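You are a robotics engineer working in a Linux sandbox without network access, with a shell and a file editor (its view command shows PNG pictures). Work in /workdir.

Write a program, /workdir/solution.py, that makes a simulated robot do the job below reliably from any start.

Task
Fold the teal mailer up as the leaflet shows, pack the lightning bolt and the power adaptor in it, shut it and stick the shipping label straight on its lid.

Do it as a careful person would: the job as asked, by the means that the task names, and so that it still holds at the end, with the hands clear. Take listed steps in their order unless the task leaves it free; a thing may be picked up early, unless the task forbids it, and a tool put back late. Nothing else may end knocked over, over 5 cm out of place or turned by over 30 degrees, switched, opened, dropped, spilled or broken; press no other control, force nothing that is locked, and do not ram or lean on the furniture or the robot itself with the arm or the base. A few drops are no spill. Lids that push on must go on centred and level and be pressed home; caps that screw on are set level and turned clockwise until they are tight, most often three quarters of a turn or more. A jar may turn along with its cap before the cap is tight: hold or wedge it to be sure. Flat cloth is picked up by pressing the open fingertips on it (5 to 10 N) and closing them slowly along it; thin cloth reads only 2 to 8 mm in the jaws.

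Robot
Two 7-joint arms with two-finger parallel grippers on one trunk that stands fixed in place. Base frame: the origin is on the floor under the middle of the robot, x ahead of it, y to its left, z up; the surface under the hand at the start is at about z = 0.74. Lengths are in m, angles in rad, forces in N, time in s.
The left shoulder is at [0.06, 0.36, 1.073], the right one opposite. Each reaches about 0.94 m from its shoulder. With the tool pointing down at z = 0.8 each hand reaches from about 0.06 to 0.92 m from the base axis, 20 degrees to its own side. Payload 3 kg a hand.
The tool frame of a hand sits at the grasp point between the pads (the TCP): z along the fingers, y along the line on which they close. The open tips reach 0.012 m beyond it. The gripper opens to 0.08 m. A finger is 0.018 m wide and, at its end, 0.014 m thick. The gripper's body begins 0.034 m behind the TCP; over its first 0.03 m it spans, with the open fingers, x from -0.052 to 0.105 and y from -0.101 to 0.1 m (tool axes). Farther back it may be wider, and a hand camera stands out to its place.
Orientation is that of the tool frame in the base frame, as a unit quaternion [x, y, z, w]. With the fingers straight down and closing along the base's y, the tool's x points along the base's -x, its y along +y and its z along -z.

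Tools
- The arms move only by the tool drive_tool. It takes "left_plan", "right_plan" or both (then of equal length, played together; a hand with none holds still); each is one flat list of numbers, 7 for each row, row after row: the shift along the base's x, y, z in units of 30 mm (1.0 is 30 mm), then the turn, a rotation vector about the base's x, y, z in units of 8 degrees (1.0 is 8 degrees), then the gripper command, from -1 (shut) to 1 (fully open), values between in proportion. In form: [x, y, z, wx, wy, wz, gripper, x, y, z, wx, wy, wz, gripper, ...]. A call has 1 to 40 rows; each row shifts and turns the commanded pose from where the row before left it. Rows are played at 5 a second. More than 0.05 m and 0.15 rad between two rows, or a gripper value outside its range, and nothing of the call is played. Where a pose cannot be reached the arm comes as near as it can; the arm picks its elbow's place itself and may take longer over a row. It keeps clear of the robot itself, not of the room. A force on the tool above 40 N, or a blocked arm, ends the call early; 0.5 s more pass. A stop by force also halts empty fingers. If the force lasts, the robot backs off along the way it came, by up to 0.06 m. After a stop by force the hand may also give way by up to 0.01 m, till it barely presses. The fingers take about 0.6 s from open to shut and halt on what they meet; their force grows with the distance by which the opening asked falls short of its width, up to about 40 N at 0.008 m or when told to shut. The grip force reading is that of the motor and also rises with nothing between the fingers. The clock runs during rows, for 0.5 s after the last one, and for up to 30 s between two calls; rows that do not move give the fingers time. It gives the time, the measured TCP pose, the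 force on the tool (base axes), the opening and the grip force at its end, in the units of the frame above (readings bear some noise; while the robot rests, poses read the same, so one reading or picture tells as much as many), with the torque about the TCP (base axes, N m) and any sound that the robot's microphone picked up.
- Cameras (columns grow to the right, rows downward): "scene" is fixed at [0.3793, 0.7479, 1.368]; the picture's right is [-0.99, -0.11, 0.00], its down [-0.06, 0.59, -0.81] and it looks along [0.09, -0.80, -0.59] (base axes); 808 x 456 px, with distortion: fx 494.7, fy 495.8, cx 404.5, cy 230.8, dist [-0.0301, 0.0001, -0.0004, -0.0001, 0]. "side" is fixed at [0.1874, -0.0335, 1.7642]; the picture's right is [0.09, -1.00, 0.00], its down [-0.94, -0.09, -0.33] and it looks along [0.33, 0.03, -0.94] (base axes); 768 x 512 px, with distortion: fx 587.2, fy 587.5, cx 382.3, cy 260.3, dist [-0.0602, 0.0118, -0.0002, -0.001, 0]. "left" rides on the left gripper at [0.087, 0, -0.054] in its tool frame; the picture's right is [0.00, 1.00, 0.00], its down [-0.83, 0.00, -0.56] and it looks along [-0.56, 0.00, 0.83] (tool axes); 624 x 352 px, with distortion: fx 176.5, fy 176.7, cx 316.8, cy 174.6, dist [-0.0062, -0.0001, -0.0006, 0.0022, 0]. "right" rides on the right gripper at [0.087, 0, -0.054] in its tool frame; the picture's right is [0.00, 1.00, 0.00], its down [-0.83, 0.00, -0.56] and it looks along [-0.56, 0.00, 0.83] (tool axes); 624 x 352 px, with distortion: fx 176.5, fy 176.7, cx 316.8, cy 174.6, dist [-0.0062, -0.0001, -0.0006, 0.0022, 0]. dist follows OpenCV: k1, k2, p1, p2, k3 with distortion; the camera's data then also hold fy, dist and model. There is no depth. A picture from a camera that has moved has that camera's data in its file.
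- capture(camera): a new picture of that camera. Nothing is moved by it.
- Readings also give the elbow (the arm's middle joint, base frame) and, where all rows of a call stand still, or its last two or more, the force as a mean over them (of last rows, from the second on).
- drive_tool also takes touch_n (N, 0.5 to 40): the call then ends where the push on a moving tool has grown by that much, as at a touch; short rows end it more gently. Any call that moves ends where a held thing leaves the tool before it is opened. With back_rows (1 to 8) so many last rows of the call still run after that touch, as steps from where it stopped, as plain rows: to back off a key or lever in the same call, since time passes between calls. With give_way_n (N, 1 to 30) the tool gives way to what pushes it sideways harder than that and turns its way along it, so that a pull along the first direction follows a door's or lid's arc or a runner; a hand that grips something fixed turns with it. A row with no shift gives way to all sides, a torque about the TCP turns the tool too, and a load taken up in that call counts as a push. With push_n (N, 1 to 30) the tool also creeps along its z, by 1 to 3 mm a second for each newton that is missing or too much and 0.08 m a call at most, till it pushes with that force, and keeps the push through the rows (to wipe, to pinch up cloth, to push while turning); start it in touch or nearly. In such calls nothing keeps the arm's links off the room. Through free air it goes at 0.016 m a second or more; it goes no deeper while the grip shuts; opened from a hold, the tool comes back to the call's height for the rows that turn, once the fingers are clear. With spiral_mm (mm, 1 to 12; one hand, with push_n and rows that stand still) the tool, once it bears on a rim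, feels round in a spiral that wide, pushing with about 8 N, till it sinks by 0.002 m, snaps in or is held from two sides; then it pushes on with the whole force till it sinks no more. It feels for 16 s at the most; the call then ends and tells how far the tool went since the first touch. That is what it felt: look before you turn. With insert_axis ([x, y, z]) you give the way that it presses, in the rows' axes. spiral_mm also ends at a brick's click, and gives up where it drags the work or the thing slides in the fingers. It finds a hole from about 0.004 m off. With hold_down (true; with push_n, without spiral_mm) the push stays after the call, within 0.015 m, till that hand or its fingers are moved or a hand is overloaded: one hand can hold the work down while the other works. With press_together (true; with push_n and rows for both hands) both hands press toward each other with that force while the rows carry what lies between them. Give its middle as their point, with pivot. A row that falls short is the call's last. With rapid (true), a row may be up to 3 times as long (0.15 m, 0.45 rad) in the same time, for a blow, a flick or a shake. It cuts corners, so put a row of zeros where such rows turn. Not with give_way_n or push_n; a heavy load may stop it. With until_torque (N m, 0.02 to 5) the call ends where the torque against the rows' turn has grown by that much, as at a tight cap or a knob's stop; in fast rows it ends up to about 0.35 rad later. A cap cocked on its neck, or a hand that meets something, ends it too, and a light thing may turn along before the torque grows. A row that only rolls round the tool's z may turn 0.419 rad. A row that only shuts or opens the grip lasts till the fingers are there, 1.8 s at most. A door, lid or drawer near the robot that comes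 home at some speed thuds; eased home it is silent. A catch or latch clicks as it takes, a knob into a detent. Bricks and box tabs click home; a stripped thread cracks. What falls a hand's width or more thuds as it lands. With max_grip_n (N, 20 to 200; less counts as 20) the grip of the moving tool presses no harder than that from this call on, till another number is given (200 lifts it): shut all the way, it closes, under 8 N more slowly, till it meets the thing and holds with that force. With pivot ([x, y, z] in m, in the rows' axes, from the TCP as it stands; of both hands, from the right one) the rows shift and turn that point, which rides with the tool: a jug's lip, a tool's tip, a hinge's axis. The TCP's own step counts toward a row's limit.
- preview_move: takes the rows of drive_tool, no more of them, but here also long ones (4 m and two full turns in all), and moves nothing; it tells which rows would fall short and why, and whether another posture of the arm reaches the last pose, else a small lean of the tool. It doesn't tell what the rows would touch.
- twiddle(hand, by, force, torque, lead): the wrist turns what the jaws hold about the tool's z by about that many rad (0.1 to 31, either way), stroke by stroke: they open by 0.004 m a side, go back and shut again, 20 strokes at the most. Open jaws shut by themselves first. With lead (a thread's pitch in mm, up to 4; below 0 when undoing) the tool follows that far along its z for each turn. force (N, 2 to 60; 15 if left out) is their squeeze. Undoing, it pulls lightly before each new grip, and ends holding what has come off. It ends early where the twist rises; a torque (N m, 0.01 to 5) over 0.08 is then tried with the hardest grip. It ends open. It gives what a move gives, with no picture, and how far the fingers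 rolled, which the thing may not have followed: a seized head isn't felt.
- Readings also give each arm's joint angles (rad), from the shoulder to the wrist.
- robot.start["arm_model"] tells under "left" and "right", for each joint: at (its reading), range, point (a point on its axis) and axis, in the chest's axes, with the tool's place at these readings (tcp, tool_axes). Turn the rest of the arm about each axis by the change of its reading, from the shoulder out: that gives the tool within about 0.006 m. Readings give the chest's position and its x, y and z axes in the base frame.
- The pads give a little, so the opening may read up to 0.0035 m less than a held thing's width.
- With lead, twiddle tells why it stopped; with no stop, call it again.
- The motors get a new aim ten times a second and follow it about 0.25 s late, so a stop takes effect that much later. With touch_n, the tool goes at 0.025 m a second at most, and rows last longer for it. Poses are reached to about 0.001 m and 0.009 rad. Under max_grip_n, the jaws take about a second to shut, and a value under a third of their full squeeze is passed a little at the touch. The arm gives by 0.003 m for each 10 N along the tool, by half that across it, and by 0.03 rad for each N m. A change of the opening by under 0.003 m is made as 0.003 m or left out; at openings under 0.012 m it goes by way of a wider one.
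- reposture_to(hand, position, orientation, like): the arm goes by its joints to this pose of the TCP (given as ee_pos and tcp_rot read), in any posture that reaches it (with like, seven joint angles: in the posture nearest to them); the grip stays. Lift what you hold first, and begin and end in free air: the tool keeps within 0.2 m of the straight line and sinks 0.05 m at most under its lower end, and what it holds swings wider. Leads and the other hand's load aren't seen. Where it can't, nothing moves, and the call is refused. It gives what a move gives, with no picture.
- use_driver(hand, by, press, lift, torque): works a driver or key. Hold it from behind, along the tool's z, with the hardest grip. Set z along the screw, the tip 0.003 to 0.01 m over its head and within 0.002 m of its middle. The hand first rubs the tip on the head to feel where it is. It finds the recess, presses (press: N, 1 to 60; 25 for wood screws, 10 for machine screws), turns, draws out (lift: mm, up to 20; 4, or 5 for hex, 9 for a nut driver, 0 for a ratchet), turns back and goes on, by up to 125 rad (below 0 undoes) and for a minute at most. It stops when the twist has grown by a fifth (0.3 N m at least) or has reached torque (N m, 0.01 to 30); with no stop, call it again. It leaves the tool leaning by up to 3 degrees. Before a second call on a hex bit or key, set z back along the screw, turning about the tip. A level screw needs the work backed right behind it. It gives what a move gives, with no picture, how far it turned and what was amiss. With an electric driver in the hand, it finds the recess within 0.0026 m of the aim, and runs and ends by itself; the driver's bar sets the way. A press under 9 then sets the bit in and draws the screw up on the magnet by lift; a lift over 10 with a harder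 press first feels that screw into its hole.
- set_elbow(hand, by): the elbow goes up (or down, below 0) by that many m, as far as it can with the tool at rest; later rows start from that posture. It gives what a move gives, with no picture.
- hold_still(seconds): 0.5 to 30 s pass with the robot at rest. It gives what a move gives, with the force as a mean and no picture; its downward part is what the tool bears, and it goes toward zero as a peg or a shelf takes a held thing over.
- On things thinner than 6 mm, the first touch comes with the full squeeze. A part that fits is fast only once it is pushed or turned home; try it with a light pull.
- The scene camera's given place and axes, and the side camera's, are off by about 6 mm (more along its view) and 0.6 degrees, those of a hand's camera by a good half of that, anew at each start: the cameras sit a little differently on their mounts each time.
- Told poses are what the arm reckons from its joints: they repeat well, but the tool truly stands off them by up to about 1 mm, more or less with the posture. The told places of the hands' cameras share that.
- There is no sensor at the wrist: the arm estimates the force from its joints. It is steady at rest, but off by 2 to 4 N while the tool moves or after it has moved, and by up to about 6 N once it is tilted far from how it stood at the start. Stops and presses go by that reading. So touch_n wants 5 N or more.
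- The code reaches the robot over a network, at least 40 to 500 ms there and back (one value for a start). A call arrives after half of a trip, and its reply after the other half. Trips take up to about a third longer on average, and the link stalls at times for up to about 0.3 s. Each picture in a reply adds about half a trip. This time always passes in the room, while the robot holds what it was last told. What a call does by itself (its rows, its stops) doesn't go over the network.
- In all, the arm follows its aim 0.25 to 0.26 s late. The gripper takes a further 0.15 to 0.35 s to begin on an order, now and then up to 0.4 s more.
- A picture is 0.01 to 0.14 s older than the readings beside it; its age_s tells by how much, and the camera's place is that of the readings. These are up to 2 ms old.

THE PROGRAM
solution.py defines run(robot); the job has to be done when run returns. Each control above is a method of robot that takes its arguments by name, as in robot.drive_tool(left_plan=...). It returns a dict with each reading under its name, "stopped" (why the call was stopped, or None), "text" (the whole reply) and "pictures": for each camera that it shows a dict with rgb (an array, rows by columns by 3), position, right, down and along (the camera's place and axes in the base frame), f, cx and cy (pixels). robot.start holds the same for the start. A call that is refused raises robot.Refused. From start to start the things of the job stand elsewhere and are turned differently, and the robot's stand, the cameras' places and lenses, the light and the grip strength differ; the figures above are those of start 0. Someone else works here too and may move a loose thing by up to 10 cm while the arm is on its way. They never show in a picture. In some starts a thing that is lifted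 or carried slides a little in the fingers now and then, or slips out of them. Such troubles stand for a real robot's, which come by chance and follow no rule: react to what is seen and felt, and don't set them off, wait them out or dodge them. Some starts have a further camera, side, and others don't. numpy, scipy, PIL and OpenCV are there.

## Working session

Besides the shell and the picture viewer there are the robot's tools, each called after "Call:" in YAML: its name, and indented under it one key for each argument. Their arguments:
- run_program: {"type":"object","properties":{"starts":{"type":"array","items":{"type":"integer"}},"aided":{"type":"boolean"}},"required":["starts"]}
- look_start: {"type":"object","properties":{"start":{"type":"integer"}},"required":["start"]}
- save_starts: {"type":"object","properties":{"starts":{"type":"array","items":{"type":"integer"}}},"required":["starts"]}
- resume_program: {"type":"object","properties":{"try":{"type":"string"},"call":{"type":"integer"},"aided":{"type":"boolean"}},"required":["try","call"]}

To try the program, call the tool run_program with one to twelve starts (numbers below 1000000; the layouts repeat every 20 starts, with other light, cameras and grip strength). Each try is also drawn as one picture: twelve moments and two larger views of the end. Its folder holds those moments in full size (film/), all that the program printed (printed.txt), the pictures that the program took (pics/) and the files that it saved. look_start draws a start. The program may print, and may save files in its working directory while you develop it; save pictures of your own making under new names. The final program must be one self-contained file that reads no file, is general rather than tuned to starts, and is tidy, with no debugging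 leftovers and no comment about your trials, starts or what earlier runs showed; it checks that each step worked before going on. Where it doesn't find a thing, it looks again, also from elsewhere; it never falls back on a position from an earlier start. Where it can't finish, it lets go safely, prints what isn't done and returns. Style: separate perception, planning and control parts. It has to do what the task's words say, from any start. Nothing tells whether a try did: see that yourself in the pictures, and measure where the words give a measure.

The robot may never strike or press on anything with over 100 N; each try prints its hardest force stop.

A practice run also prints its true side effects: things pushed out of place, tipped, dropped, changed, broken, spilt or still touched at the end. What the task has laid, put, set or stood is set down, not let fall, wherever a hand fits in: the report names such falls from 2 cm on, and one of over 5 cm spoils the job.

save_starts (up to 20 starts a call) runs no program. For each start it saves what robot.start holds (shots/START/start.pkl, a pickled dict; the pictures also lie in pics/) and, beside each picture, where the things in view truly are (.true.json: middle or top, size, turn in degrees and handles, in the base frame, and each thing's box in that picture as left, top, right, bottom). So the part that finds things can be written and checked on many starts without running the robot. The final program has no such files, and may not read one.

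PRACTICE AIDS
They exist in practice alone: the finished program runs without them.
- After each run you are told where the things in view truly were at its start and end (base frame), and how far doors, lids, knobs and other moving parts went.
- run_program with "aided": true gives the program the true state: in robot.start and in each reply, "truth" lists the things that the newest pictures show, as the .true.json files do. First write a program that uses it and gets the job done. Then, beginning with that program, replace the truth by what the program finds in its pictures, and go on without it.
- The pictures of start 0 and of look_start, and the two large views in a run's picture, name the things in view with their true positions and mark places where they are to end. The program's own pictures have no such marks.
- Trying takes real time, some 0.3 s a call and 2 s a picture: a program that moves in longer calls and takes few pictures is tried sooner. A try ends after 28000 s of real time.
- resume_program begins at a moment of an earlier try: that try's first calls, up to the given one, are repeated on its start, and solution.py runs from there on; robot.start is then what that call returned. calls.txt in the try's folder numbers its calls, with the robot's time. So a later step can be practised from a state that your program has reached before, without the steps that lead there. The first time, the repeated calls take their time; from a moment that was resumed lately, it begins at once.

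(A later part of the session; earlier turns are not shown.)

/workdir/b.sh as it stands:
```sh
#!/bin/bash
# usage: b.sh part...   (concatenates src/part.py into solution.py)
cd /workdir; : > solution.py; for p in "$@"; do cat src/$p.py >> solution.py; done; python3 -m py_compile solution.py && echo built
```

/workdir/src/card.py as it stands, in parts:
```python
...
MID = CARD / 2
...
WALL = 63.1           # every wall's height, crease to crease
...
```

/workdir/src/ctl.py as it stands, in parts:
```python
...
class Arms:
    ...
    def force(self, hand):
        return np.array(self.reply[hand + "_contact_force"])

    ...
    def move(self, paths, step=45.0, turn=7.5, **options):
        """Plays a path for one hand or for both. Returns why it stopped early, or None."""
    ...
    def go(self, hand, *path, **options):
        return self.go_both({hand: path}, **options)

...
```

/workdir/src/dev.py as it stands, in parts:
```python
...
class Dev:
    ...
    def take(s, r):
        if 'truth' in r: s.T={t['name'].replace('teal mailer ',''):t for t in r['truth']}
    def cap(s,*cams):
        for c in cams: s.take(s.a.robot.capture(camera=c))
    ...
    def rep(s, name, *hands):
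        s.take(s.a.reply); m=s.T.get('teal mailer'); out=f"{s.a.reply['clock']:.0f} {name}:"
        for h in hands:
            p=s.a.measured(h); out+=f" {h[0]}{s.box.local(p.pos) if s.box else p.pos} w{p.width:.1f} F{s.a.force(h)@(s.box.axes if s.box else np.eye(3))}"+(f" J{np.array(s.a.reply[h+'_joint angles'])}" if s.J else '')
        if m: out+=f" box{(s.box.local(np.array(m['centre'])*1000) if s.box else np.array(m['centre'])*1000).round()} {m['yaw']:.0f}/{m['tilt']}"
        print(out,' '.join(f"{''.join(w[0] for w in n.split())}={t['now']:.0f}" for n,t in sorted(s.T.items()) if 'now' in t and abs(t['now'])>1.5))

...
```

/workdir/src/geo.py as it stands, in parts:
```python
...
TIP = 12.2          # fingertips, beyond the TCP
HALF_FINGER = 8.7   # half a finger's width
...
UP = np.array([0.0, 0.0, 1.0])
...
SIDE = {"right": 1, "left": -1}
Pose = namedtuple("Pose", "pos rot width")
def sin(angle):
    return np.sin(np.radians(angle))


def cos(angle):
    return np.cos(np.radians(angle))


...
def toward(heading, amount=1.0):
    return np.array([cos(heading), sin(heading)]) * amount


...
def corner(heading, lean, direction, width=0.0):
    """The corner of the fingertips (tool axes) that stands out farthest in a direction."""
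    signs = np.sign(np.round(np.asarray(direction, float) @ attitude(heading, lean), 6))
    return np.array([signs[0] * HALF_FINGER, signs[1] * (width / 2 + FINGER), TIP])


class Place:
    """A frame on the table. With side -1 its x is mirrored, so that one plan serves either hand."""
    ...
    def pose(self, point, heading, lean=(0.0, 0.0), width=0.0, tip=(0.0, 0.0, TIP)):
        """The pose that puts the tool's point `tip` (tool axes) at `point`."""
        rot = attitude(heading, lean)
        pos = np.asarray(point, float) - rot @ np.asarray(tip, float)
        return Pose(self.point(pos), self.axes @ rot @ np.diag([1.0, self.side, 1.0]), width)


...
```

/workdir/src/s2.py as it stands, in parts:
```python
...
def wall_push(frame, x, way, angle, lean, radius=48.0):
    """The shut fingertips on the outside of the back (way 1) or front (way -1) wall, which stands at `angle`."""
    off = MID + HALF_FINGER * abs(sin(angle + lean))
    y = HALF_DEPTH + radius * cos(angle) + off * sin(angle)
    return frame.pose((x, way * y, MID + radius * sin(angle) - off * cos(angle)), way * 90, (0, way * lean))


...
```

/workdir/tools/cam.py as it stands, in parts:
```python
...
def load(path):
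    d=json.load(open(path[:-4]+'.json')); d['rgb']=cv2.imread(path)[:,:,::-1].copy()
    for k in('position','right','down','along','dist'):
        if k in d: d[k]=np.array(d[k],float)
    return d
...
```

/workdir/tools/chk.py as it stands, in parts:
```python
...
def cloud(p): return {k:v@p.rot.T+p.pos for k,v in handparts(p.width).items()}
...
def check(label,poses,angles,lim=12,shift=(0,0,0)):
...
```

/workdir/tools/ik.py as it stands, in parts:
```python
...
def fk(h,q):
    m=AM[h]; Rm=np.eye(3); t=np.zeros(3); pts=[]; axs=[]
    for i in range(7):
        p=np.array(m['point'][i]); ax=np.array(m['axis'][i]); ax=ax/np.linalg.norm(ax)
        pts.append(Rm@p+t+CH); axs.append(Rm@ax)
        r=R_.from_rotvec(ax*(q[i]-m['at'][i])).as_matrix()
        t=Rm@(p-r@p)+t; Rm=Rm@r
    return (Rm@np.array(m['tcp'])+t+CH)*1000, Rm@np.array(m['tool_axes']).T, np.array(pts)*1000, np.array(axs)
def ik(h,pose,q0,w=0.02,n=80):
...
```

Call:
run_program:
  starts: [16]
  aided: true

```text
start 16: the program ran to its end; ended at 11 s after 4 calls; force stops 0; side effects: none; picture: runs/031_start16/film.png
truly, at the start (base frame, m): teal mailer middle [0.423, 0.002, 0.741], turned -82.0 degrees; lightning bolt middle [0.537, 0.267, 0.748], turned -145.0 degrees; teal mailer inside top [0.427, 0.002, 0.743], turned -82.0 degrees; power adaptor middle [0.549, 0.404, 0.751], turned 160.0 degrees; shipping label middle [0.602, -0.355, 0.815], turned -65.0 degrees; label feeder middle [0.637, -0.339, 0.777], turned -65.0 degrees; teal mailer left lid wing middle [0.582, 0.13, 0.741], turned to 0.0 degrees (shut 90.0, open 0.0); teal mailer right back ear middle [0.525, -0.1, 0.741], turned to 0.0 degrees (shut 90.0, open 0.0); teal mailer right inner wall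 middle [0.45, -0.191, 0.741], turned to 0.0 degrees (shut 90.0, open 0.0); teal mailer right wall top middle [0.445, -0.157, 0.741], turned to 0.0 degrees (shut 90.0, open 0.0); teal mailer left back ear middle [0.493, 0.127, 0.741], turned to 0.0 degrees (shut 90.0, open 0.0); teal mailer right lid wing middle [0.611, -0.079, 0.741], turned to 0.0 degrees (shut 90.0, open 0.0); teal mailer right outer wall middle [0.44, -0.122, 0.741], turned to -0.0 degrees (shut 90.0, open 0.0); teal mailer left inner wall middle [0.397, 0.194, 0.741], turned to 0.0 degrees (shut 90.0, open 0.0); pink neon reel middle [0.875, 0.38, 0.758], turned 12.0 degrees; teal mailer left wall top middle [0.401, 0.16, 0.741], turned to 0.0 degrees (shut 90.0, open 0.0)
truly, at the end (base frame, m): teal mailer middle [0.423, 0.002, 0.742], turned -82.0 degrees; lightning bolt middle [0.537, 0.267, 0.748], turned -145.0 degrees; teal mailer inside top [0.427, 0.002, 0.743], turned -82.0 degrees; power adaptor middle [0.549, 0.404, 0.751], turned 160.0 degrees; shipping label middle [0.602, -0.355, 0.815], turned -65.0 degrees; teal mailer front wall middle [0.336, -0.01, 0.742], turned to 0.0 degrees (shut 90.0, open 0.0); teal mailer back wall middle [0.51, 0.014, 0.742], turned to -0.0 degrees (shut 90.0, open 0.0); teal mailer right front ear middle [0.353, -0.124, 0.742], turned to 0.0 degrees (shut 90.0, open 0.0); teal mailer right outer wall middle [0.44, -0.122, 0.742], turned to 0.0 degrees (shut 90.0, open 0.0); teal mailer left back ear middle [0.493, 0.127, 0.742], turned to -0.0 degrees (shut 90.0, open 0.0); teal mailer right back ear middle [0.525, -0.1, 0.742], turned to -0.0 degrees (shut 90.0, open 0.0); teal mailer lid middle [0.596, 0.025, 0.741], turned to 0.0 degrees (shut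 90.0, open 0.0); teal mailer left outer wall middle [0.406, 0.126, 0.742], turned to 0.0 degrees (shut 90.0, open 0.0); teal mailer left front ear middle [0.322, 0.104, 0.742], turned to 0.0 degrees (shut 90.0, open 0.0); teal mailer right wall top middle [0.445, -0.157, 0.742], turned to -0.0 degrees (shut 90.0, open 0.0); teal mailer left wall top middle [0.401, 0.16, 0.742], turned to -0.0 degrees (shut 90.0, open 0.0)
truly, parts that move: teal mailer left lid wing turns from 90 (shut) to 0 (open) degrees: 0 at the start, 0 to 0 on the way, 0 at the end; teal mailer right back ear turns from 90 (shut) to 0 (open) degrees: 0 at the start, 0 to 0 on the way, -0 at the end; teal mailer right inner wall turns from 90 (shut) to 0 (open) degrees: 0 at the start, 0 to 0 on the way, 0 at the end; teal mailer right wall top turns from 90 (shut) to 0 (open) degrees: 0 at the start, 0 to 0 on the way, -0 at the end; teal mailer left back ear turns from 90 (shut) to 0 (open) degrees: 0 at the start, 0 to 0 on the way, -0 at the end; teal mailer right lid wing turns from 90 (shut) to 0 (open) degrees: 0 at the start, 0 to 0 on the way, 0 at the end; teal mailer right outer wall turns from 90 (shut) to 0 (open) degrees: -0 at the start, -0 to -0 on the way, 0 at the end; teal mailer left inner wall turns from 90 (shut) to 0 (open) degrees: 0 at the start, 0 to 0 on the way, 0 at the end
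TROUBLE the right hand fell short of its pose
left_joint angles: [0.103, 0.71, 0.527, 2.044, -0.023, 0.733, -2.246] | right_joint angles: [0.592, 0.429, 0.164, 2.536, -0.382, 0.192, 0.976] | right hand out of reach, approached as far as the arm can: row 1 (row 1: the arm would meet the other arm; short by 0.007 m and 0.0 rad) | right joints allow a turn about the tool's z of: [0.524, 0.0]
10 trouble: l[ 0.5 43.3 23.9] w39.5 F[0.6 1.6 1.2] J[ 0.1  0.7  0.5  2.  -0.   0.7 -2.2] r[ 28.2 -70.6  17.6] w0.0 F[1.5 2.  0. ] J[ 0.6  0.4  0.2  2.5 -0.4  0.2  1. ] box[0. 0. 2.] -82/0
```

```bash
cd /workdir && diff <(sed -n '/^def raise_front/,/^def wall_pinch/p' runs/025_start16/solution.py) <(sed -n '/^def raise_front/,/^def wall_pinch/p' solution.py); diff <(sed -n '/^class Arms/,/^np.set/p' runs/025_start16/solution.py) <(sed -n '/^class Arms/,/^np.set/p' solution.py); cat runs/025_start16/printed.txt; cat runs/031_start16/calls.txt; python3 - <<'E'
import pickle,numpy as np
L=pickle.load(open('runs/031_start16/log.pkl','rb'))
for n,k,r in L: print(n,{a:(len(b)//7 if isinstance(b,list) else b) for a,b in k.items()},r['stopped'],r['right_ee_pos'],[l for l in r['text'].split('\n') if 'reach' in l])
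E
```

```text
4a5
>     USUAL_JOINTS = [0.5, 0.2, 0.2, 2.3, 0.0, 0.8, -0.8]
90a92,97
>     def fly(self, hand, pose):
>         """Goes to a pose in free air by the joints, into the arm's usual posture."""
>         self.reply = self.robot.reposture_to(hand=hand, position=list(pose.pos / 1000), like=self.USUAL_JOINTS,
>                                              orientation=list(Rotation.from_matrix(pose.rot).as_quat()))
>         self.settle(hand)
> 
102a110,121
> 
>     def hold_down(self, hand, force=18.0):
>         """From just above the work, presses it onto the table until the hand is moved again."""
>         for _ in range(3):
>             stopped = self.move({hand: [self.told[hand]] * 8}, push_n=force, hold_down=True, insert_axis=[0, 0, -1])
>             if not stopped and self.force(hand)[2] > force / 2:
>                 return
>         raise Trouble(f"the {hand} hand finds nothing to press on")
> 
>     def let_up(self, hand, by=25.0):
>         self.move({hand: [shifted(self.told[hand], by * UP)]}, step=8.0)
>         self.settle(hand)
15 in: r[  28.2 -128.1   12.4] w0.0 F[-2.3 -6.5  2. ] l[ 0.1 42.4 17.6] w39.5 F[-5.1  1.4 22.2] box[ 1. -0.  1.] -82/0 
17 in: r[  28.3 -127.9   12.4] w0.0 F[ -1.8 -12.6   3.7] l[ 0.1 42.4 17.6] w39.5 F[-2.1  5.9 20.1] box[ 1. -0.  1.] -82/0 
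20 top: r[  28.8 -106.1   59.4] w0.0 F[ -0.3 -13.3   5.1] l[ 0.1 43.7 17.6] w39.5 F[-1.2  8.4 18.6] box[1. 2. 1.] -82/0 fw=47
28 over: r[ 27.2 -33.1  47.2] w0.0 F[-1.1 -4.8  2.9] l[ 0.5 43.1 17.8] w39.5 F[-1.7  7.7 18.9] box[1. 1. 1.] -82/0 fw=134
32 free: r[  28.1 -121.1  142.5] w0.0 F[-0.4 -0.2 -0.6] l[ -0.   43.  154.2] w39.5 F[0.  0.2 0.4] box[ 1. -0.  2.] -82/0 fw=68
35 seen: box[0. 0. 2.] -82/0 fw=68
2.6
43 pinched: r[ 59.6 -73.6  45.7] w2.6 F[0.4 0.5 1.1] box[0. 0. 2.] -82/0 fw=68
45 lifted: r[ 59.5 -84.6  89.7] w2.6 F[-0.5 -0.6  0.2] box[ 1. -1. 43.] -82/9 fw=46
47 carried: r[ 59.7 -84.5  88.8] w2.6 F[-0.4 -1.4  1. ] box[ 1. -1. 42.] -90/9 fw=45
{}
1 0.3 s capture
2 6.9 s drive_tool
3 9.1 s drive_tool
4 10.3 s drive_tool
start {} None [0.5657, -0.2094, 1.0814] []
drive_tool {'left_plan': 25, 'right_plan': 25} None [0.357, -0.0358, 0.7594] []
drive_tool {'right_plan': 9, 'touch_n': 5} stopped in row 6 (right hand): the force on the tool changed by as much as was asked; the commanded pose now lies on the row's line, as far along as the tool got [0.3568, -0.0356, 0.7555] []
drive_tool {'right_plan': 3} None [0.357, -0.0358, 0.7576] ['right hand out of reach, approached as far as the arm can: row 1 (row 1: the arm would meet the other arm; short by 0.007 m and 0.0 rad)']
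```

```bash
cd /workdir && cat > /tmp/t.py <<'E'
exec(open('/workdir/tools/chk.py').read())
frame=O; lean=toward(100,24); nail=np.array([-HALF_FINGER,0,TIP])
hold=lambda z,y=46: frame.pose((0,y,z),100,lean,40,corner(100,lean,-UP))
lift=lambda y,z: frame.pose((28,y,z),-90,tip=nail)
def behind(angle,edge=-119.4):
    back=np.clip((angle-20)/2,0,25); slope=max(angle,90-back)
    y=edge+WALL*(1-cos(angle))+10*cos(slope)-MID*sin(angle)
    return frame.pose((28,y,MID+WALL*sin(angle)-10*sin(slope)),-90,(0,-back),tip=nail)
check('a',[hold(8),lift(-62,3)],{}); check('a',[hold(8),lift(-62,12)],{}); check('a',[hold(8),lift(-90,12)],{})
for t in (45,60,90,110,125,135): check(t,[hold(3,42),behind(t)],{'front':t})
check('top',[hold(3,42),lift(-117+63*(1-cos(48)),47)],{})
E
python3 /tmp/t.py
```

```text
a 1finger/front 0; HH block-block 33
a HH block-block 33
a HH block-block 60
45 0finger/floor 0; 1finger/front 0; HH block-block 82
60 0finger/floor 0; 1finger/front -0; HH block-block 82
90 0finger/floor 0; 1finger/front 0; HH block-block 66
110 0finger/floor 0; 1finger/front -0; HH block-block 48
125 0finger/floor 0; 1finger/front -0; HH block-block 34
135 0finger/floor 0; 1finger/front -1; HH block-block 26
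top 0finger/floor 0; HH block-block 67
```

```bash
cd /workdir && cat > /tmp/t.py <<'E'
exec(open('/workdir/tools/chk.py').read()); exec(open('/workdir/tools/ik.py').read())
np.set_printoptions(suppress=True,precision=0,linewidth=200)
L=pickle.load(open('runs/031_start16/log.pkl','rb')); r=L[-1][2]
S={}
for h in SIDE:
    p,R,pts,ax=fk(h,r[h+'_joint angles']); print(h,p,np.array(r[h+'_ee_pos'])*1000,'elbow',pts[3],'wrist',pts[5],'j7',pts[6])
    S[h]={'fore':np.linspace(pts[3],pts[5],40),'w':np.linspace(pts[5],pts[6]+(-R[:,2])*107,10),'l7':np.linspace(p-R[:,2]*100,pts[6]-R[:,2]*107,20)}
    S[h].update(cloud(Pose(p,R,r[h+'_grip_width']*1000)))
for k,P in S['left'].items(): print(k,{l:round(cKDTree(P).query(Q)[0].min()) for l,Q in S['right'].items()})
E
python3 /tmp/t.py
```

```text
right [357. -35. 758.] [357. -36. 758.] elbow [ 223. -234. 1327.] wrist [ 317. -114.  965.] j7 [357. -35. 858.]
left [466.   7. 764.] [466.   8. 764.] elbow [ 315.  292. 1266.] wrist [476.  83. 976.] j7 [504.  20. 856.]
fore {'fore': 254, 'w': 169, 'l7': 169, 'finger': 235, 'body': 157, 'block': 181, 'cam': 232, 'link': 124}
w {'fore': 254, 'w': 169, 'l7': 169, 'finger': 235, 'body': 157, 'block': 178, 'cam': 232, 'link': 124}
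l7 {'fore': 254, 'w': 189, 'l7': 158, 'finger': 157, 'body': 122, 'block': 105, 'cam': 186, 'link': 113}
finger {'fore': 248, 'w': 206, 'l7': 135, 'finger': 90, 'body': 78, 'block': 65, 'cam': 148, 'link': 100}
body {'fore': 213, 'w': 161, 'l7': 114, 'finger': 99, 'body': 61, 'block': 56, 'cam': 138, 'link': 74}
block {'fore': 202, 'w': 148, 'l7': 93, 'finger': 80, 'body': 50, 'block': 33, 'cam': 115, 'link': 54}
cam {'fore': 283, 'w': 225, 'l7': 177, 'finger': 159, 'body': 135, 'block': 118, 'cam': 200, 'link': 136}
link {'fore': 210, 'w': 144, 'l7': 119, 'finger': 136, 'body': 85, 'block': 76, 'cam': 151, 'link': 74}
```

```bash
cd /workdir && sed -i 's/lift(-62, /lift(-95, /g' src/s0.py && ./b.sh geo card ctl dev s0 s2 x2
```

```text
built
```

Call:
run_program:
  starts: [16]
  aided: true

```text
start 16: the program ran to its end; ended at 101 s after 37 calls; force stops 1, the hardest at 41 N; side effects: order box back is still touched; order box left inner is still touched; picture: runs/032_start16/film.png
truly, at the start (base frame, m): teal mailer middle [0.423, 0.002, 0.741], turned -82.0 degrees; lightning bolt middle [0.537, 0.267, 0.748], turned -145.0 degrees; teal mailer inside top [0.427, 0.002, 0.743], turned -82.0 degrees; power adaptor middle [0.549, 0.404, 0.751], turned 160.0 degrees; shipping label middle [0.602, -0.355, 0.815], turned -65.0 degrees; label feeder middle [0.637, -0.339, 0.777], turned -65.0 degrees; teal mailer left lid wing middle [0.582, 0.13, 0.741], turned to 0.0 degrees (shut 90.0, open 0.0); teal mailer right back ear middle [0.525, -0.1, 0.741], turned to 0.0 degrees (shut 90.0, open 0.0); teal mailer right inner wall middle [0.45, -0.191, 0.741], turned to 0.0 degrees (shut 90.0, open 0.0); teal mailer right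 wall top middle [0.445, -0.157, 0.741], turned to 0.0 degrees (shut 90.0, open 0.0); teal mailer left back ear middle [0.493, 0.127, 0.741], turned to 0.0 degrees (shut 90.0, open 0.0); teal mailer right lid wing middle [0.611, -0.079, 0.741], turned to 0.0 degrees (shut 90.0, open 0.0); teal mailer right outer wall middle [0.44, -0.122, 0.741], turned to -0.0 degrees (shut 90.0, open 0.0); teal mailer left inner wall middle [0.397, 0.194, 0.741], turned to 0.0 degrees (shut 90.0, open 0.0); pink neon reel middle [0.875, 0.38, 0.758], turned 12.0 degrees; teal mailer left wall top middle [0.401, 0.16, 0.741], turned to 0.0 degrees (shut 90.0, open 0.0)
truly, at the end (base frame, m): teal mailer middle [0.402, 0.0, 0.741], turned -92.0 degrees; lightning bolt middle [0.537, 0.267, 0.748], turned -145.0 degrees; teal mailer inside top [0.406, 0.0, 0.743], turned -92.0 degrees; power adaptor middle [0.549, 0.404, 0.751], turned 160.0 degrees; shipping label middle [0.602, -0.355, 0.815], turned -65.0 degrees; teal mailer left inner wall middle [0.408, 0.194, 0.741], turned to 0.2 degrees (shut 90.0, open 0.0); teal mailer back wall middle [0.434, -0.001, 0.762], turned to 138.7 degrees (shut 90.0, open 0.0); teal mailer left wall top middle [0.407, 0.16, 0.742], turned to -0.2 degrees (shut 90.0, open 0.0); teal mailer left outer wall middle [0.406, 0.125, 0.742], turned to 0.0 degrees (shut 90.0, open 0.0); teal mailer lid middle [0.366, 0.002, 0.815], turned to 5.2 degrees (shut 90.0, open 0.0); teal mailer right back ear middle [0.433, -0.116, 0.763], turned to -6.3 degrees (shut 90.0, open 0.0); teal mailer left back ear middle [0.441, 0.114, 0.763], turned to -6.3 degrees (shut 90.0, open 0.0); teal mailer front wall middle [0.333, 0.003, 0.77], turned to 67.7 degrees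 (shut 90.0, open 0.0); teal mailer right lid wing middle [0.362, -0.104, 0.816], turned to 0.0 degrees (shut 90.0, open 0.0); teal mailer right outer wall middle [0.397, -0.124, 0.742], turned to 0.4 degrees (shut 90.0, open 0.0); teal mailer left front ear middle [0.337, 0.118, 0.769], turned to -0.9 degrees (shut 90.0, open 0.0)
truly, parts that move: teal mailer left lid wing turns from 90 (shut) to 0 (open) degrees: 0 at the start, -0.3 to 0.3 on the way, 0.2 at the end; teal mailer right back ear turns from 90 (shut) to 0 (open) degrees: 0 at the start, -14.3 to 0 on the way, -6.3 at the end; teal mailer right inner wall turns from 90 (shut) to 0 (open) degrees: 0 at the start, 0 to 0 on the way, -0 at the end; teal mailer right wall top turns from 90 (shut) to 0 (open) degrees: 0 at the start, 0 to 0 on the way, -0 at the end; teal mailer left back ear turns from 90 (shut) to 0 (open) degrees: 0 at the start, -14.2 to 0 on the way, -6.3 at the end; teal mailer right lid wing turns from 90 (shut) to 0 (open) degrees: 0 at the start, 0 to 0 on the way, 0 at the end; teal mailer right outer wall turns from 90 (shut) to 0 (open) degrees: -0 at the start, -0.1 to 0.6 on the way, 0.4 at the end; teal mailer left inner wall turns from 90 (shut) to 0 (open) degrees: 0 at the start, 0 to 0.6 on the way, 0.2 at the end
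 seen: box[0. 0. 2.] -82/0 fw=69
43 flown: r[  59.8 -103.4  222.5] w0.0 F[-0.7 -0.6 -0.1] J[-1.   1.1  1.9  2.8 -1.5  1.3  0.1] box[0. 0. 2.] -82/0 fw=69
2.6
48 pinched: r[ 60.8 -73.9  45.9] w2.6 F[-0.3  0.8  1.9] J[-0.7  1.1  1.3  2.6 -2.   1.1  0.3] box[0. 0. 2.] -82/0 fw=68
50 lifted: r[ 60.4 -84.1  89.9] w2.6 F[-0.6 -1.1 -0.2] J[-0.8  1.   1.4  2.8 -2.2  1.2  0.5] box[ 0.  0. 43.] -82/8 fw=45
53 carried: r[ 60.3 -96.4  28.5] w2.6 F[-0.7 -0.5 -1.3] J[-0.9  1.   2.   2.8 -1.7  1.5  0.5] box[ 1. -0.  1.] -90/16 fw=34
2.6
62 wing: l[-115.4  193.1    2.3] w2.6 F[-0.5  0.9  5.6] J[-0.1  0.7  0.2  2.   1.5  1.4 -0.8] r[ 60.3 -96.3  28.5] w2.6 F[-0.6 -0.2  0.7] J[-0.9  1.   2.   2.8 -1.7  1.5  0.5] box[ 0. -1.  2.] -90/15 fw=36
68 125: l[-116.8  -21.   115.2] w2.6 F[-2.2  4.   8.9] J[-0.2 -0.1  0.3  2.7  1.7  1.5 -2.9] r[ 60.8 -96.6  27.8] w2.6 F[ 3.8 -2.9 -0.4] J[-0.9  1.   2.   2.8 -1.7  1.5  0.4] box[-0. -1.  1.] -90/15 fw=36 l=5
76 let go: l[-175.3  134.1  113.8] w50.4 F[0.1 0.6 5.4] J[-0.2  0.3  0.2  2.2  1.5  1.5 -1.6] r[ 60.3 -96.1  28.3] w2.3 F[-0.4 -0.6 -0.1] J[-0.9  1.   2.   2.8 -1.7  1.5  0.5] box[ 0. -0.  1.] -90/16 fw=34 l=2
86 held: l[-201.8   -0.1   15.3] w80.0 F[-1.5 -2.7 18.4] J[ 0.1  0.4  0.2  2.7 -0.7  0.1 -0.6] r[ 59.9 -73.7  46.9] w2.3 F[-0.8 -0.6 -0.4] J[-0.6  1.1  1.3  2.6 -2.   1.2  0.5] box[-1.  1.  2.] -90/0 bw=50 fw=68
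90 out: r[159.6 -60.9 212.1] w0.0 F[-3.5 -0.8  0.3] J[-1.3  1.3  1.9  2.7 -1.2  1.4 -0.6] box[-1.  1.  2.] -90/0 bw=49 fw=68
94 behind: l[-201.7    0.    15.3] w80.0 F[-1.5 -2.8 18.5] J[ 0.1  0.4  0.2  2.7 -0.7  0.1 -0.6] r[ 30.2 165.5  60.7] w0.0 F[-1.7  0.1  0.3] J[-0.3  1.5  1.3  1.4 -1.   1.6 -2.1] box[-1.  1.  2.] -90/0 bw=54 l=4
TROUBLE a move was stopped: stopped in row 24 (right hand): the force on the tool passed its limit at 41 N (the readings are from after the stop); t
left_joint angles: [0.073, 0.382, 0.199, 2.674, -0.688, 0.115, -0.644] | right_joint angles: [-0.592, 1.333, 1.274, 2.138, -1.236, 1.227, -1.738] | right joints allow a turn about the tool's z of: [5.236, -1.92] | stops so far: 1, the hardest at 41 N | stopped in row 24 (right hand): the force on the tool passed its limit at 41 N (the readings are from after the stop); the commanded pose is now the measured one
101 trouble: l[-201.3    0.1   15.7] w80.0 F[ 0.9  0.1 -0.6] J[ 0.1  0.4  0.2  2.7 -0.7  0.1 -0.6] r[29.8 19.5 43.6] w9.4 F[-1.1 -0.7  7.3] J[-0.6  1.3  1.3  2.1 -1.2  1.2 -1.7] box[-1. -7.  1.] -92/0 bw=143 fw=68 lbe=-14 l=5 rbe=-14
```

```bash
cd /workdir && cat $(ls -d runs/* | tail -1)/printed.txt
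```

```text
14 in: r[  28.2 -128.1   12.5] w0.0 F[-0.7 -7.7  1.7] J[ 0.7  0.4  0.1  2.7 -0.4  0.1  1.1] l[ 0.9 42.1 17.7] w39.5 F[-3.   2.6 18.3] J[ 0.2  0.7  0.4  2.   0.1  0.7 -2.3] box[0. 0. 1.] -82/0 
16 in: r[  28.3 -127.9   12.5] w0.0 F[  0.2 -13.4   3.2] J[ 0.7  0.4  0.1  2.7 -0.4  0.1  1.1] l[ 0.9 42.2 17.7] w39.5 F[-4.7  4.6 20.2] J[ 0.2  0.7  0.4  2.   0.1  0.7 -2.3] box[0. 0. 1.] -82/0 
20 top: r[  28.6 -106.4   59.3] w0.0 F[ -0.8 -11.9   6.5] J[ 0.5  0.3  0.3  2.7 -0.3  0.3  1. ] l[ 1.2 43.6 17.6] w39.5 F[-3.4  8.7 17. ] J[ 0.2  0.7  0.4  2.   0.1  0.7 -2.3] box[1. 2. 1.] -82/0 fw=46
27 over: r[ 27.2 -32.   47.8] w0.0 F[ 0.2 -3.5  6.1] J[ 1.7  0.6 -0.9  2.5 -0.9 -0.2  1.7] l[ 1.6 42.9 17.6] w39.5 F[-2.6  6.6 18.3] J[ 0.2  0.7  0.4  2.   0.1  0.7 -2.3] box[1. 1. 1.] -82/0 fw=135
31 free: r[  28.1 -122.1  142.5] w0.0 F[ 1.5 -1.7 -0.9] J[ 1.7 -0.1 -0.9  2.8 -1.   0.3  1.6] l[  1.2  42.8 155.9] w39.5 F[0.2 0.3 0. ] J[ 0.1  0.4  0.6  2.1  0.2  1.  -2.3] box[ 1. -0.  2.] -82/0 fw=69
35 seen: box[0. 0. 2.] -82/0 fw=69
43 flown: r[  59.8 -103.4  222.5] w0.0 F[-0.7 -0.6 -0.1] J[-1.   1.1  1.9  2.8 -1.5  1.3  0.1] box[0. 0. 2.] -82/0 fw=69
2.6
48 pinched: r[ 60.8 -73.9  45.9] w2.6 F[-0.3  0.8  1.9] J[-0.7  1.1  1.3  2.6 -2.   1.1  0.3] box[0. 0. 2.] -82/0 fw=68
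50 lifted: r[ 60.4 -84.1  89.9] w2.6 F[-0.6 -1.1 -0.2] J[-0.8  1.   1.4  2.8 -2.2  1.2  0.5] box[ 0.  0. 43.] -82/8 fw=45
53 carried: r[ 60.3 -96.4  28.5] w2.6 F[-0.7 -0.5 -1.3] J[-0.9  1.   2.   2.8 -1.7  1.5  0.5] box[ 1. -0.  1.] -90/16 fw=34
2.6
62 wing: l[-115.4  193.1    2.3] w2.6 F[-0.5  0.9  5.6] J[-0.1  0.7  0.2  2.   1.5  1.4 -0.8] r[ 60.3 -96.3  28.5] w2.6 F[-0.6 -0.2  0.7] J[-0.9  1.   2.   2.8 -1.7  1.5  0.5] box[ 0. -1.  2.] -90/15 fw=36
68 125: l[-116.8  -21.   115.2] w2.6 F[-2.2  4.   8.9] J[-0.2 -0.1  0.3  2.7  1.7  1.5 -2.9] r[ 60.8 -96.6  27.8] w2.6 F[ 3.8 -2.9 -0.4] J[-0.9  1.   2.   2.8 -1.7  1.5  0.4] box[-0. -1.  1.] -90/15 fw=36 l=5
76 let go: l[-175.3  134.1  113.8] w50.4 F[0.1 0.6 5.4] J[-0.2  0.3  0.2  2.2  1.5  1.5 -1.6] r[ 60.3 -96.1  28.3] w2.3 F[-0.4 -0.6 -0.1] J[-0.9  1.   2.   2.8 -1.7  1.5  0.5] box[ 0. -0.  1.] -90/16 fw=34 l=2
86 held: l[-201.8   -0.1   15.3] w80.0 F[-1.5 -2.7 18.4] J[ 0.1  0.4  0.2  2.7 -0.7  0.1 -0.6] r[ 59.9 -73.7  46.9] w2.3 F[-0.8 -0.6 -0.4] J[-0.6  1.1  1.3  2.6 -2.   1.2  0.5] box[-1.  1.  2.] -90/0 bw=50 fw=68
90 out: r[159.6 -60.9 212.1] w0.0 F[-3.5 -0.8  0.3] J[-1.3  1.3  1.9  2.7 -1.2  1.4 -0.6] box[-1.  1.  2.] -90/0 bw=49 fw=68
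94 behind: l[-201.7    0.    15.3] w80.0 F[-1.5 -2.8 18.5] J[ 0.1  0.4  0.2  2.7 -0.7  0.1 -0.6] r[ 30.2 165.5  60.7] w0.0 F[-1.7  0.1  0.3] J[-0.3  1.5  1.3  1.4 -1.   1.6 -2.1] box[-1.  1.  2.] -90/0 bw=54 l=4
TROUBLE a move was stopped: stopped in row 24 (right hand): the force on the tool passed its limit at 41 N (the readings are from after the stop); t
left_joint angles: [0.073, 0.382, 0.199, 2.674, -0.688, 0.115, -0.644] | right_joint angles: [-0.592, 1.333, 1.274, 2.138, -1.236, 1.227, -1.738] | right joints allow a turn about the tool's z of: [5.236, -1.92] | stops so far: 1, the hardest at 41 N | stopped in row 24 (right hand): the force on the tool passed its limit at 41 N (the readings are from after the stop); the commanded pose is now the measured one
101 trouble: l[-201.3    0.1   15.7] w80.0 F[ 0.9  0.1 -0.6] J[ 0.1  0.4  0.2  2.7 -0.7  0.1 -0.6] r[29.8 19.5 43.6] w9.4 F[-1.1 -0.7  7.3] J[-0.6  1.3  1.3  2.1 -1.2  1.2 -1.7] box[-1. -7.  1.] -92/0 bw=143 fw=68 lbe=-14 l=5 rbe=-14
```

```bash
cd /workdir && ls runs/032_start16/film && cat tools/mont.py | head -30 && python3 - <<'E'
import pickle,numpy as np
L=pickle.load(open('runs/032_start16/log.pkl','rb'))
print(L[-1][2]['text'])
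E
```

```text
00_0s.png
01_14s.png
02_20s.png
03_35s.png
04_43s.png
05_53s.png
06_59s.png
07_74s.png
08_81s.png
09_94s.png
10_95s.png
11_101s.png
import sys,cv2,numpy as np
def mont(files,out,cols=3,w=640):
    ims=[]
    for f in files:
        im=cv2.imread(f) if isinstance(f,str) else f
        if im is None: continue
        im=cv2.resize(im,(w,int(im.shape[0]*w/im.shape[1])),interpolation=cv2.INTER_AREA if im.shape[1]>w else cv2.INTER_CUBIC)
        if isinstance(f,str): cv2.putText(im,f[-28:],(4,14),0,0.45,(0,255,255),1)
        ims.append(im)
    h=max(i.shape[0] for i in ims)
    ims=[np.pad(i,((0,h-i.shape[0]),(0,0),(0,0))) for i in ims]
    while len(ims)%cols: ims.append(np.zeros_like(ims[0]))
    cv2.imwrite(out,np.vstack([np.hstack(ims[i:i+cols]) for i in range(0,len(ims),cols)]))
if __name__=='__main__':
    mont(sys.argv[4:],sys.argv[1],int(sys.argv[2]),int(sys.argv[3]))
clock: 101.2
left_ee_pos: [0.4101, 0.2013, 0.7557]
left_tcp_rot: [0.713, 0.702, 0.001, 0.002]
left_contact_force: [0.1, -0.9, -0.6]
left_moment: [0.07, 0.1, 0.13]
left_grip_width: 0.0801
left_grip_force: 0.0
left_joint angles: [0.073, 0.382, 0.199, 2.674, -0.688, 0.115, -0.644]
left_elbow: [0.251, 0.3302, 1.3361]
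right_ee_pos: [0.4295, -0.0298, 0.7836]
right_tcp_rot: [0.991, -0.002, -0.135, -0.001]
right_contact_force: [-0.7, 1.1, 7.3]
right_moment: [0.11, -0.37, 0.22]
right_grip_width: 0.0094
right_grip_force: 0.1
right_joint angles: [-0.592, 1.333, 1.274, 2.138, -1.236, 1.227, -1.738]
right_elbow: [0.3642, -0.469, 1.1241]
right joints allow a turn about the tool's z of: [5.236, -1.92]
chest position: [-0.0002, -0.0001, 1.0732]
chest axes: [[1.0, -0.0001, 0.0003], [0.0001, 1.0, 0.0001], [-0.0003, -0.0001, 1.0]]
stops so far: 1, the hardest at 41 N
stopped in row 24 (right hand): the force on the tool passed its limit at 41 N (the readings are from after the stop); the commanded pose is now the measured one
```

View /workdir/runs/032_start16/film.png

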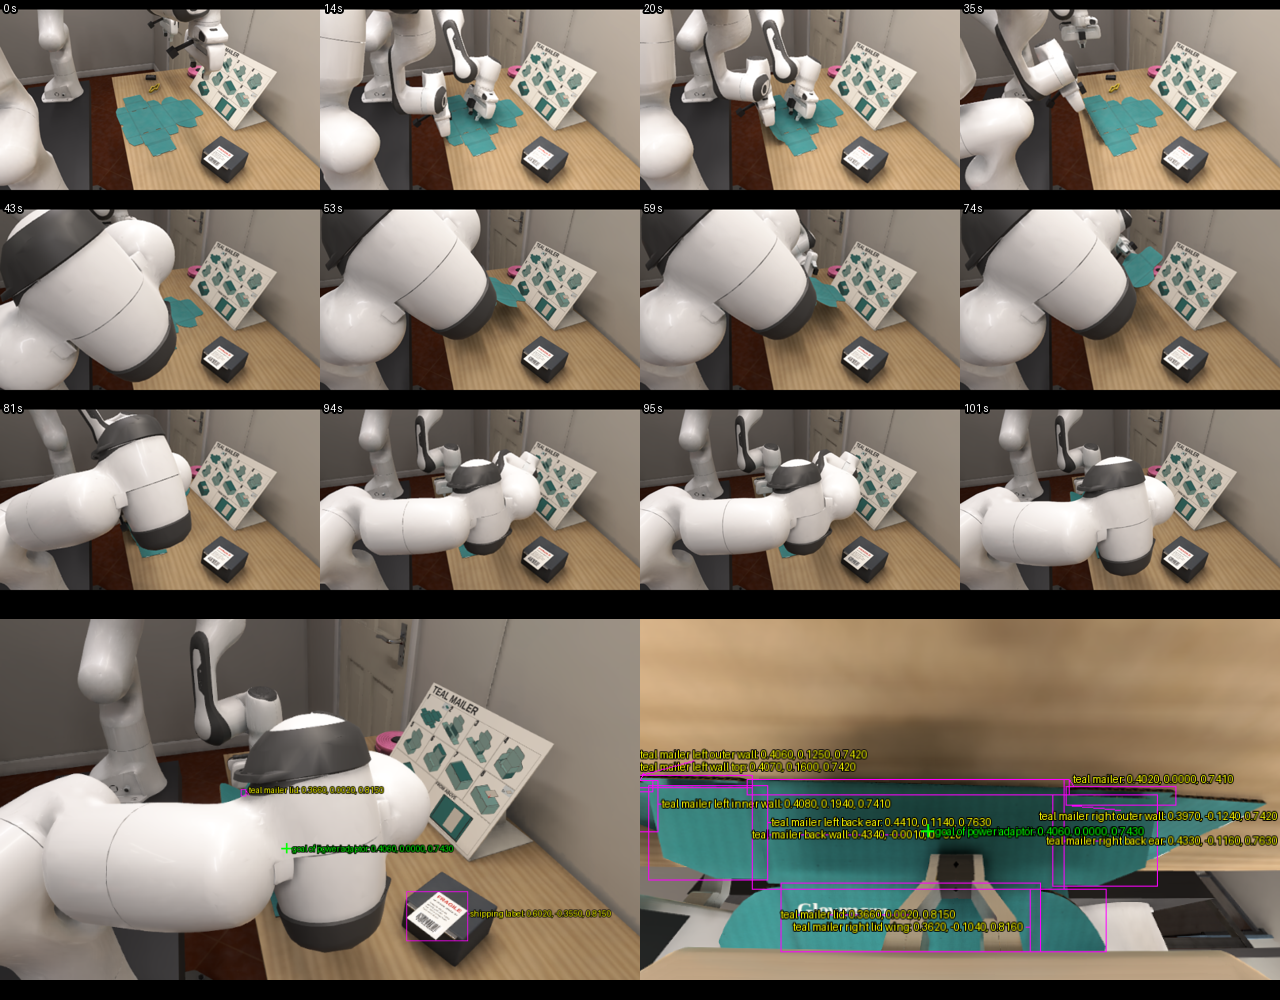

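```bash
cd /workdir && tail -5 runs/032_start16/calls.txt && cat > src/x4.py <<'E'

def main(a,d):
    box=Place([410,0,740],-90); d.box=box; arms=a
    def rear(y, z, lean, x=30):
        return box.pose((x, y, z), 90, (0, lean))
    P=lambda t: wall_push(box, 30, 1, t, np.interp(t, (90, 130), (30, 15)))
    def free(n):
        arms.go('right',P(120),P(100),rear(80,50,30),rear(170,50,30),step=20); d.cap('right'); d.rep(n,'right'); arms.go('right',rear(80,50,30),P(90),P(100),P(110),P(120),step=15)
    arms.go("right", rear(80, 50, 30), *[P(t) for t in range(90, 126, 5)], step=12)
    for t in range(128,152,3):
        st=arms.move({'right':[P(t)]},step=2); d.cap('right'); d.rep(f'{t} {bool(st)}','right')
        if st or a.force('right')[2]>22: break
    free('rest1')
    arms.go('right',*[P(u) for u in range(125,t-2,3)],step=3); a.reply=a.robot.hold_still(seconds=20); d.cap('right'); d.rep('held','right')
    free('rest2')
E
./b.sh geo card ctl dev s0 s2 x4
```

```text
33 87.3 s drive_tool
34 89.8 s drive_tool
35 94.4 s drive_tool
36 95.0 s capture
37 101.2 s drive_tool
built
```

Call:
resume_program:
  try: "032_start16"
  call: 36
  aided: true

```text
start 16: the program ran to its end; ended at 155 s after 26 calls; force stops 0; side effects: order box back is still touched; order box left inner is still touched; picture: runs/033_start16/film.png
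truly, at the start (base frame, m): teal mailer middle [0.423, 0.002, 0.741], turned -82.0 degrees; lightning bolt middle [0.537, 0.267, 0.748], turned -145.0 degrees; teal mailer inside top [0.427, 0.002, 0.743], turned -82.0 degrees; power adaptor middle [0.549, 0.404, 0.751], turned 160.0 degrees; shipping label middle [0.602, -0.355, 0.815], turned -65.0 degrees; label feeder middle [0.637, -0.339, 0.777], turned -65.0 degrees; teal mailer left lid wing middle [0.582, 0.13, 0.741], turned to 0.0 degrees (shut 90.0, open 0.0); teal mailer right back ear middle [0.525, -0.1, 0.741], turned to 0.0 degrees (shut 90.0, open 0.0); teal mailer right inner wall middle [0.45, -0.191, 0.741], turned to 0.0 degrees (shut 90.0, open 0.0); teal mailer right wall top middle [0.445, -0.157, 0.741], turned to 0.0 degrees (shut 90.0, open 0.0); teal mailer left back ear middle [0.493, 0.127, 0.741], turned to 0.0 degrees (shut 90.0, open 0.0); teal mailer right lid wing middle [0.611, -0.079, 0.741], turned to 0.0 degrees (shut 90.0, open 0.0); teal mailer right outer wall middle [0.44, -0.122, 0.741], turned to -0.0 degrees (shut 90.0, open 0.0); teal mailer left inner wall middle [0.397, 0.194, 0.741], turned to 0.0 degrees (shut 90.0, open 0.0); pink neon reel middle [0.875, 0.38, 0.758], turned 12.0 degrees; teal mailer left wall top middle [0.401, 0.16, 0.741], turned to 0.0 degrees (shut 90.0, open 0.0)
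truly, at the end (base frame, m): teal mailer middle [0.408, 0.0, 0.742], turned -91.0 degrees; lightning bolt middle [0.537, 0.267, 0.748], turned -145.0 degrees; teal mailer inside top [0.412, 0.0, 0.743], turned -91.0 degrees; power adaptor middle [0.549, 0.404, 0.751], turned 160.0 degrees; shipping label middle [0.602, -0.355, 0.815], turned -65.0 degrees; teal mailer left inner wall middle [0.411, 0.194, 0.741], turned to 0.4 degrees (shut 90.0, open 0.0); teal mailer back wall middle [0.45, -0.001, 0.77], turned to 116.9 degrees (shut 90.0, open 0.0); teal mailer left wall top middle [0.41, 0.16, 0.741], turned to -0.4 degrees (shut 90.0, open 0.0); teal mailer lid middle [0.406, 0.0, 0.844], turned to 5.2 degrees (shut 90.0, open 0.0); teal mailer left outer wall middle [0.409, 0.125, 0.742], turned to -0.0 degrees (shut 90.0, open 0.0); teal mailer right back ear middle [0.449, -0.116, 0.769], turned to -1.4 degrees (shut 90.0, open 0.0); teal mailer left back ear middle [0.453, 0.114, 0.769], turned to -1.4 degrees (shut 90.0, open 0.0); teal mailer right lid wing middle [0.404, -0.105, 0.845], turned to 0.0 degrees (shut 90.0, open 0.0); teal mailer left front ear middle [0.341, 0.116, 0.769], turned to -0.9 degrees (shut 90.0, open 0.0); teal mailer right outer wall middle [0.406, -0.125, 0.742], turned to 0.0 degrees (shut 90.0, open 0.0); teal mailer front wall middle [0.339, 0.001, 0.77], turned to 68.0 degrees (shut 90.0, open 0.0)
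truly, parts that move: teal mailer left lid wing turns from 90 (shut) to 0 (open) degrees: 0 at the start, -0.3 to 0.3 on the way, 0.2 at the end; teal mailer right back ear turns from 90 (shut) to 0 (open) degrees: 0 at the start, -14.3 to 0 on the way, -1.4 at the end; teal mailer right inner wall turns from 90 (shut) to 0 (open) degrees: 0 at the start, 0 to 0 on the way, -0 at the end; teal mailer right wall top turns from 90 (shut) to 0 (open) degrees: 0 at the start, 0 to 0 on the way, -0 at the end; teal mailer left back ear turns from 90 (shut) to 0 (open) degrees: 0 at the start, -14.3 to 0 on the way, -1.4 at the end; teal mailer right lid wing turns from 90 (shut) to 0 (open) degrees: 0 at the start, 0 to 0 on the way, 0 at the end; teal mailer right outer wall turns from 90 (shut) to 0 (open) degrees: -0 at the start, -0.1 to 0.5 on the way, 0 at the end; teal mailer left inner wall turns from 90 (shut) to 0 (open) degrees: 0 at the start, 0 to 0.6 on the way, 0.4 at the end
101 128 False: r[30.6 35.7 56.1] w0.0 F[-2.1  3.2  2.7] box[-0. -1.  2.] -91/0 bw=126 fw=68 l=6
103 131 False: r[30.6 33.5 54.3] w0.0 F[0.3 1.4 0.4] box[-0. -1.  2.] -91/0 bw=129 fw=68 l=6
105 134 False: r[30.  31.1 53.1] w0.0 F[2.  0.4 2.3] box[-0. -1.  2.] -91/0 bw=132 fw=68 l=6
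108 137 False: r[29.9 28.8 51. ] w0.0 F[-1.7  1.6  2.6] box[-0. -2.  2.] -91/0 bw=135 fw=68 l=6
110 140 False: r[30.  27.  50.1] w0.0 F[-4.5  1.9  3. ] box[-0. -2.  2.] -91/0 bw=137 fw=68 lbe=-2 l=6 rbe=-2
112 143 False: r[30.2 25.5 48.4] w0.0 F[-0.4  2.9  4. ] box[-0. -2.  2.] -91/0 bw=139 fw=68 lbe=-5 l=6 rbe=-5
114 146 False: r[30.1 23.9 47.1] w0.0 F[-0.5  4.5  5.7] box[-0. -2.  1.] -91/0 bw=141 fw=68 lbe=-8 l=6 rbe=-8
116 149 False: r[30.2 22.6 45.5] w0.0 F[0.3 3.5 9.6] box[-0. -2.  1.] -91/0 bw=143 fw=68 lbe=-13 l=6 rbe=-13
120 rest1: r[ 30.1 175.6  60.6] w0.0 F[-2.1 -2.4  1. ] box[-0. -2.  2.] -91/0 bw=83 l=6
148 held: r[30.4 23.  46.3] w0.0 F[-1.9  4.9  6.8] box[-0. -3.  1.] -91/0 bw=142 fw=68 lbe=-12 l=5 rbe=-12
151 rest2: r[ 30.2 175.8  60.7] w0.0 F[-1.1 -1.9 -0.1] box[-0. -3.  2.] -91/0 bw=83 l=5
```

```bash
cd /workdir && tail -4 runs/033_start16/calls.txt && cat > src/x4.py <<'E'

def main(a,d):
    box=Place([407,0,740],-90.5); d.box=box; arms=a
    def rear(y, z, lean, x=30):
        return box.pose((x, y, z), 90, (0, lean))
    arms.go('right',rear(175,120,0),rear(160,270,0),box.pose((120,0,270),0),box.pose((60, -110, 270), -90), box.pose((28, -110, 120), -90), box.pose((28, -110, 46), -90))
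    d.J=True; d.rep('at','right'); d.J=False
    P=lambda t: wall_push(box, 28, -1, t, 0)
    for hold in (0,3,10):
        arms.go("right", *[P(t) for t in range(90, 141, 5)], 2.0, P(145), P(148), step=15); d.take(a.reply); d.rep('over','right')
        if hold: a.reply=a.robot.hold_still(seconds=hold); d.rep('over','right')
        arms.go("right", *[P(t) for t in range(140, 89, -10)], box.pose((28, -110, 46), -90)); d.cap('right'); d.rep('free','right')
    a.reply=a.robot.hold_still(seconds=20); d.cap('right','side'); d.rep('later','right')
E
./b.sh geo card ctl dev s0 s2 x4
```

```text
59 148.1 s capture
60 151.4 s drive_tool
61 151.9 s capture
62 155.1 s drive_tool
built
```

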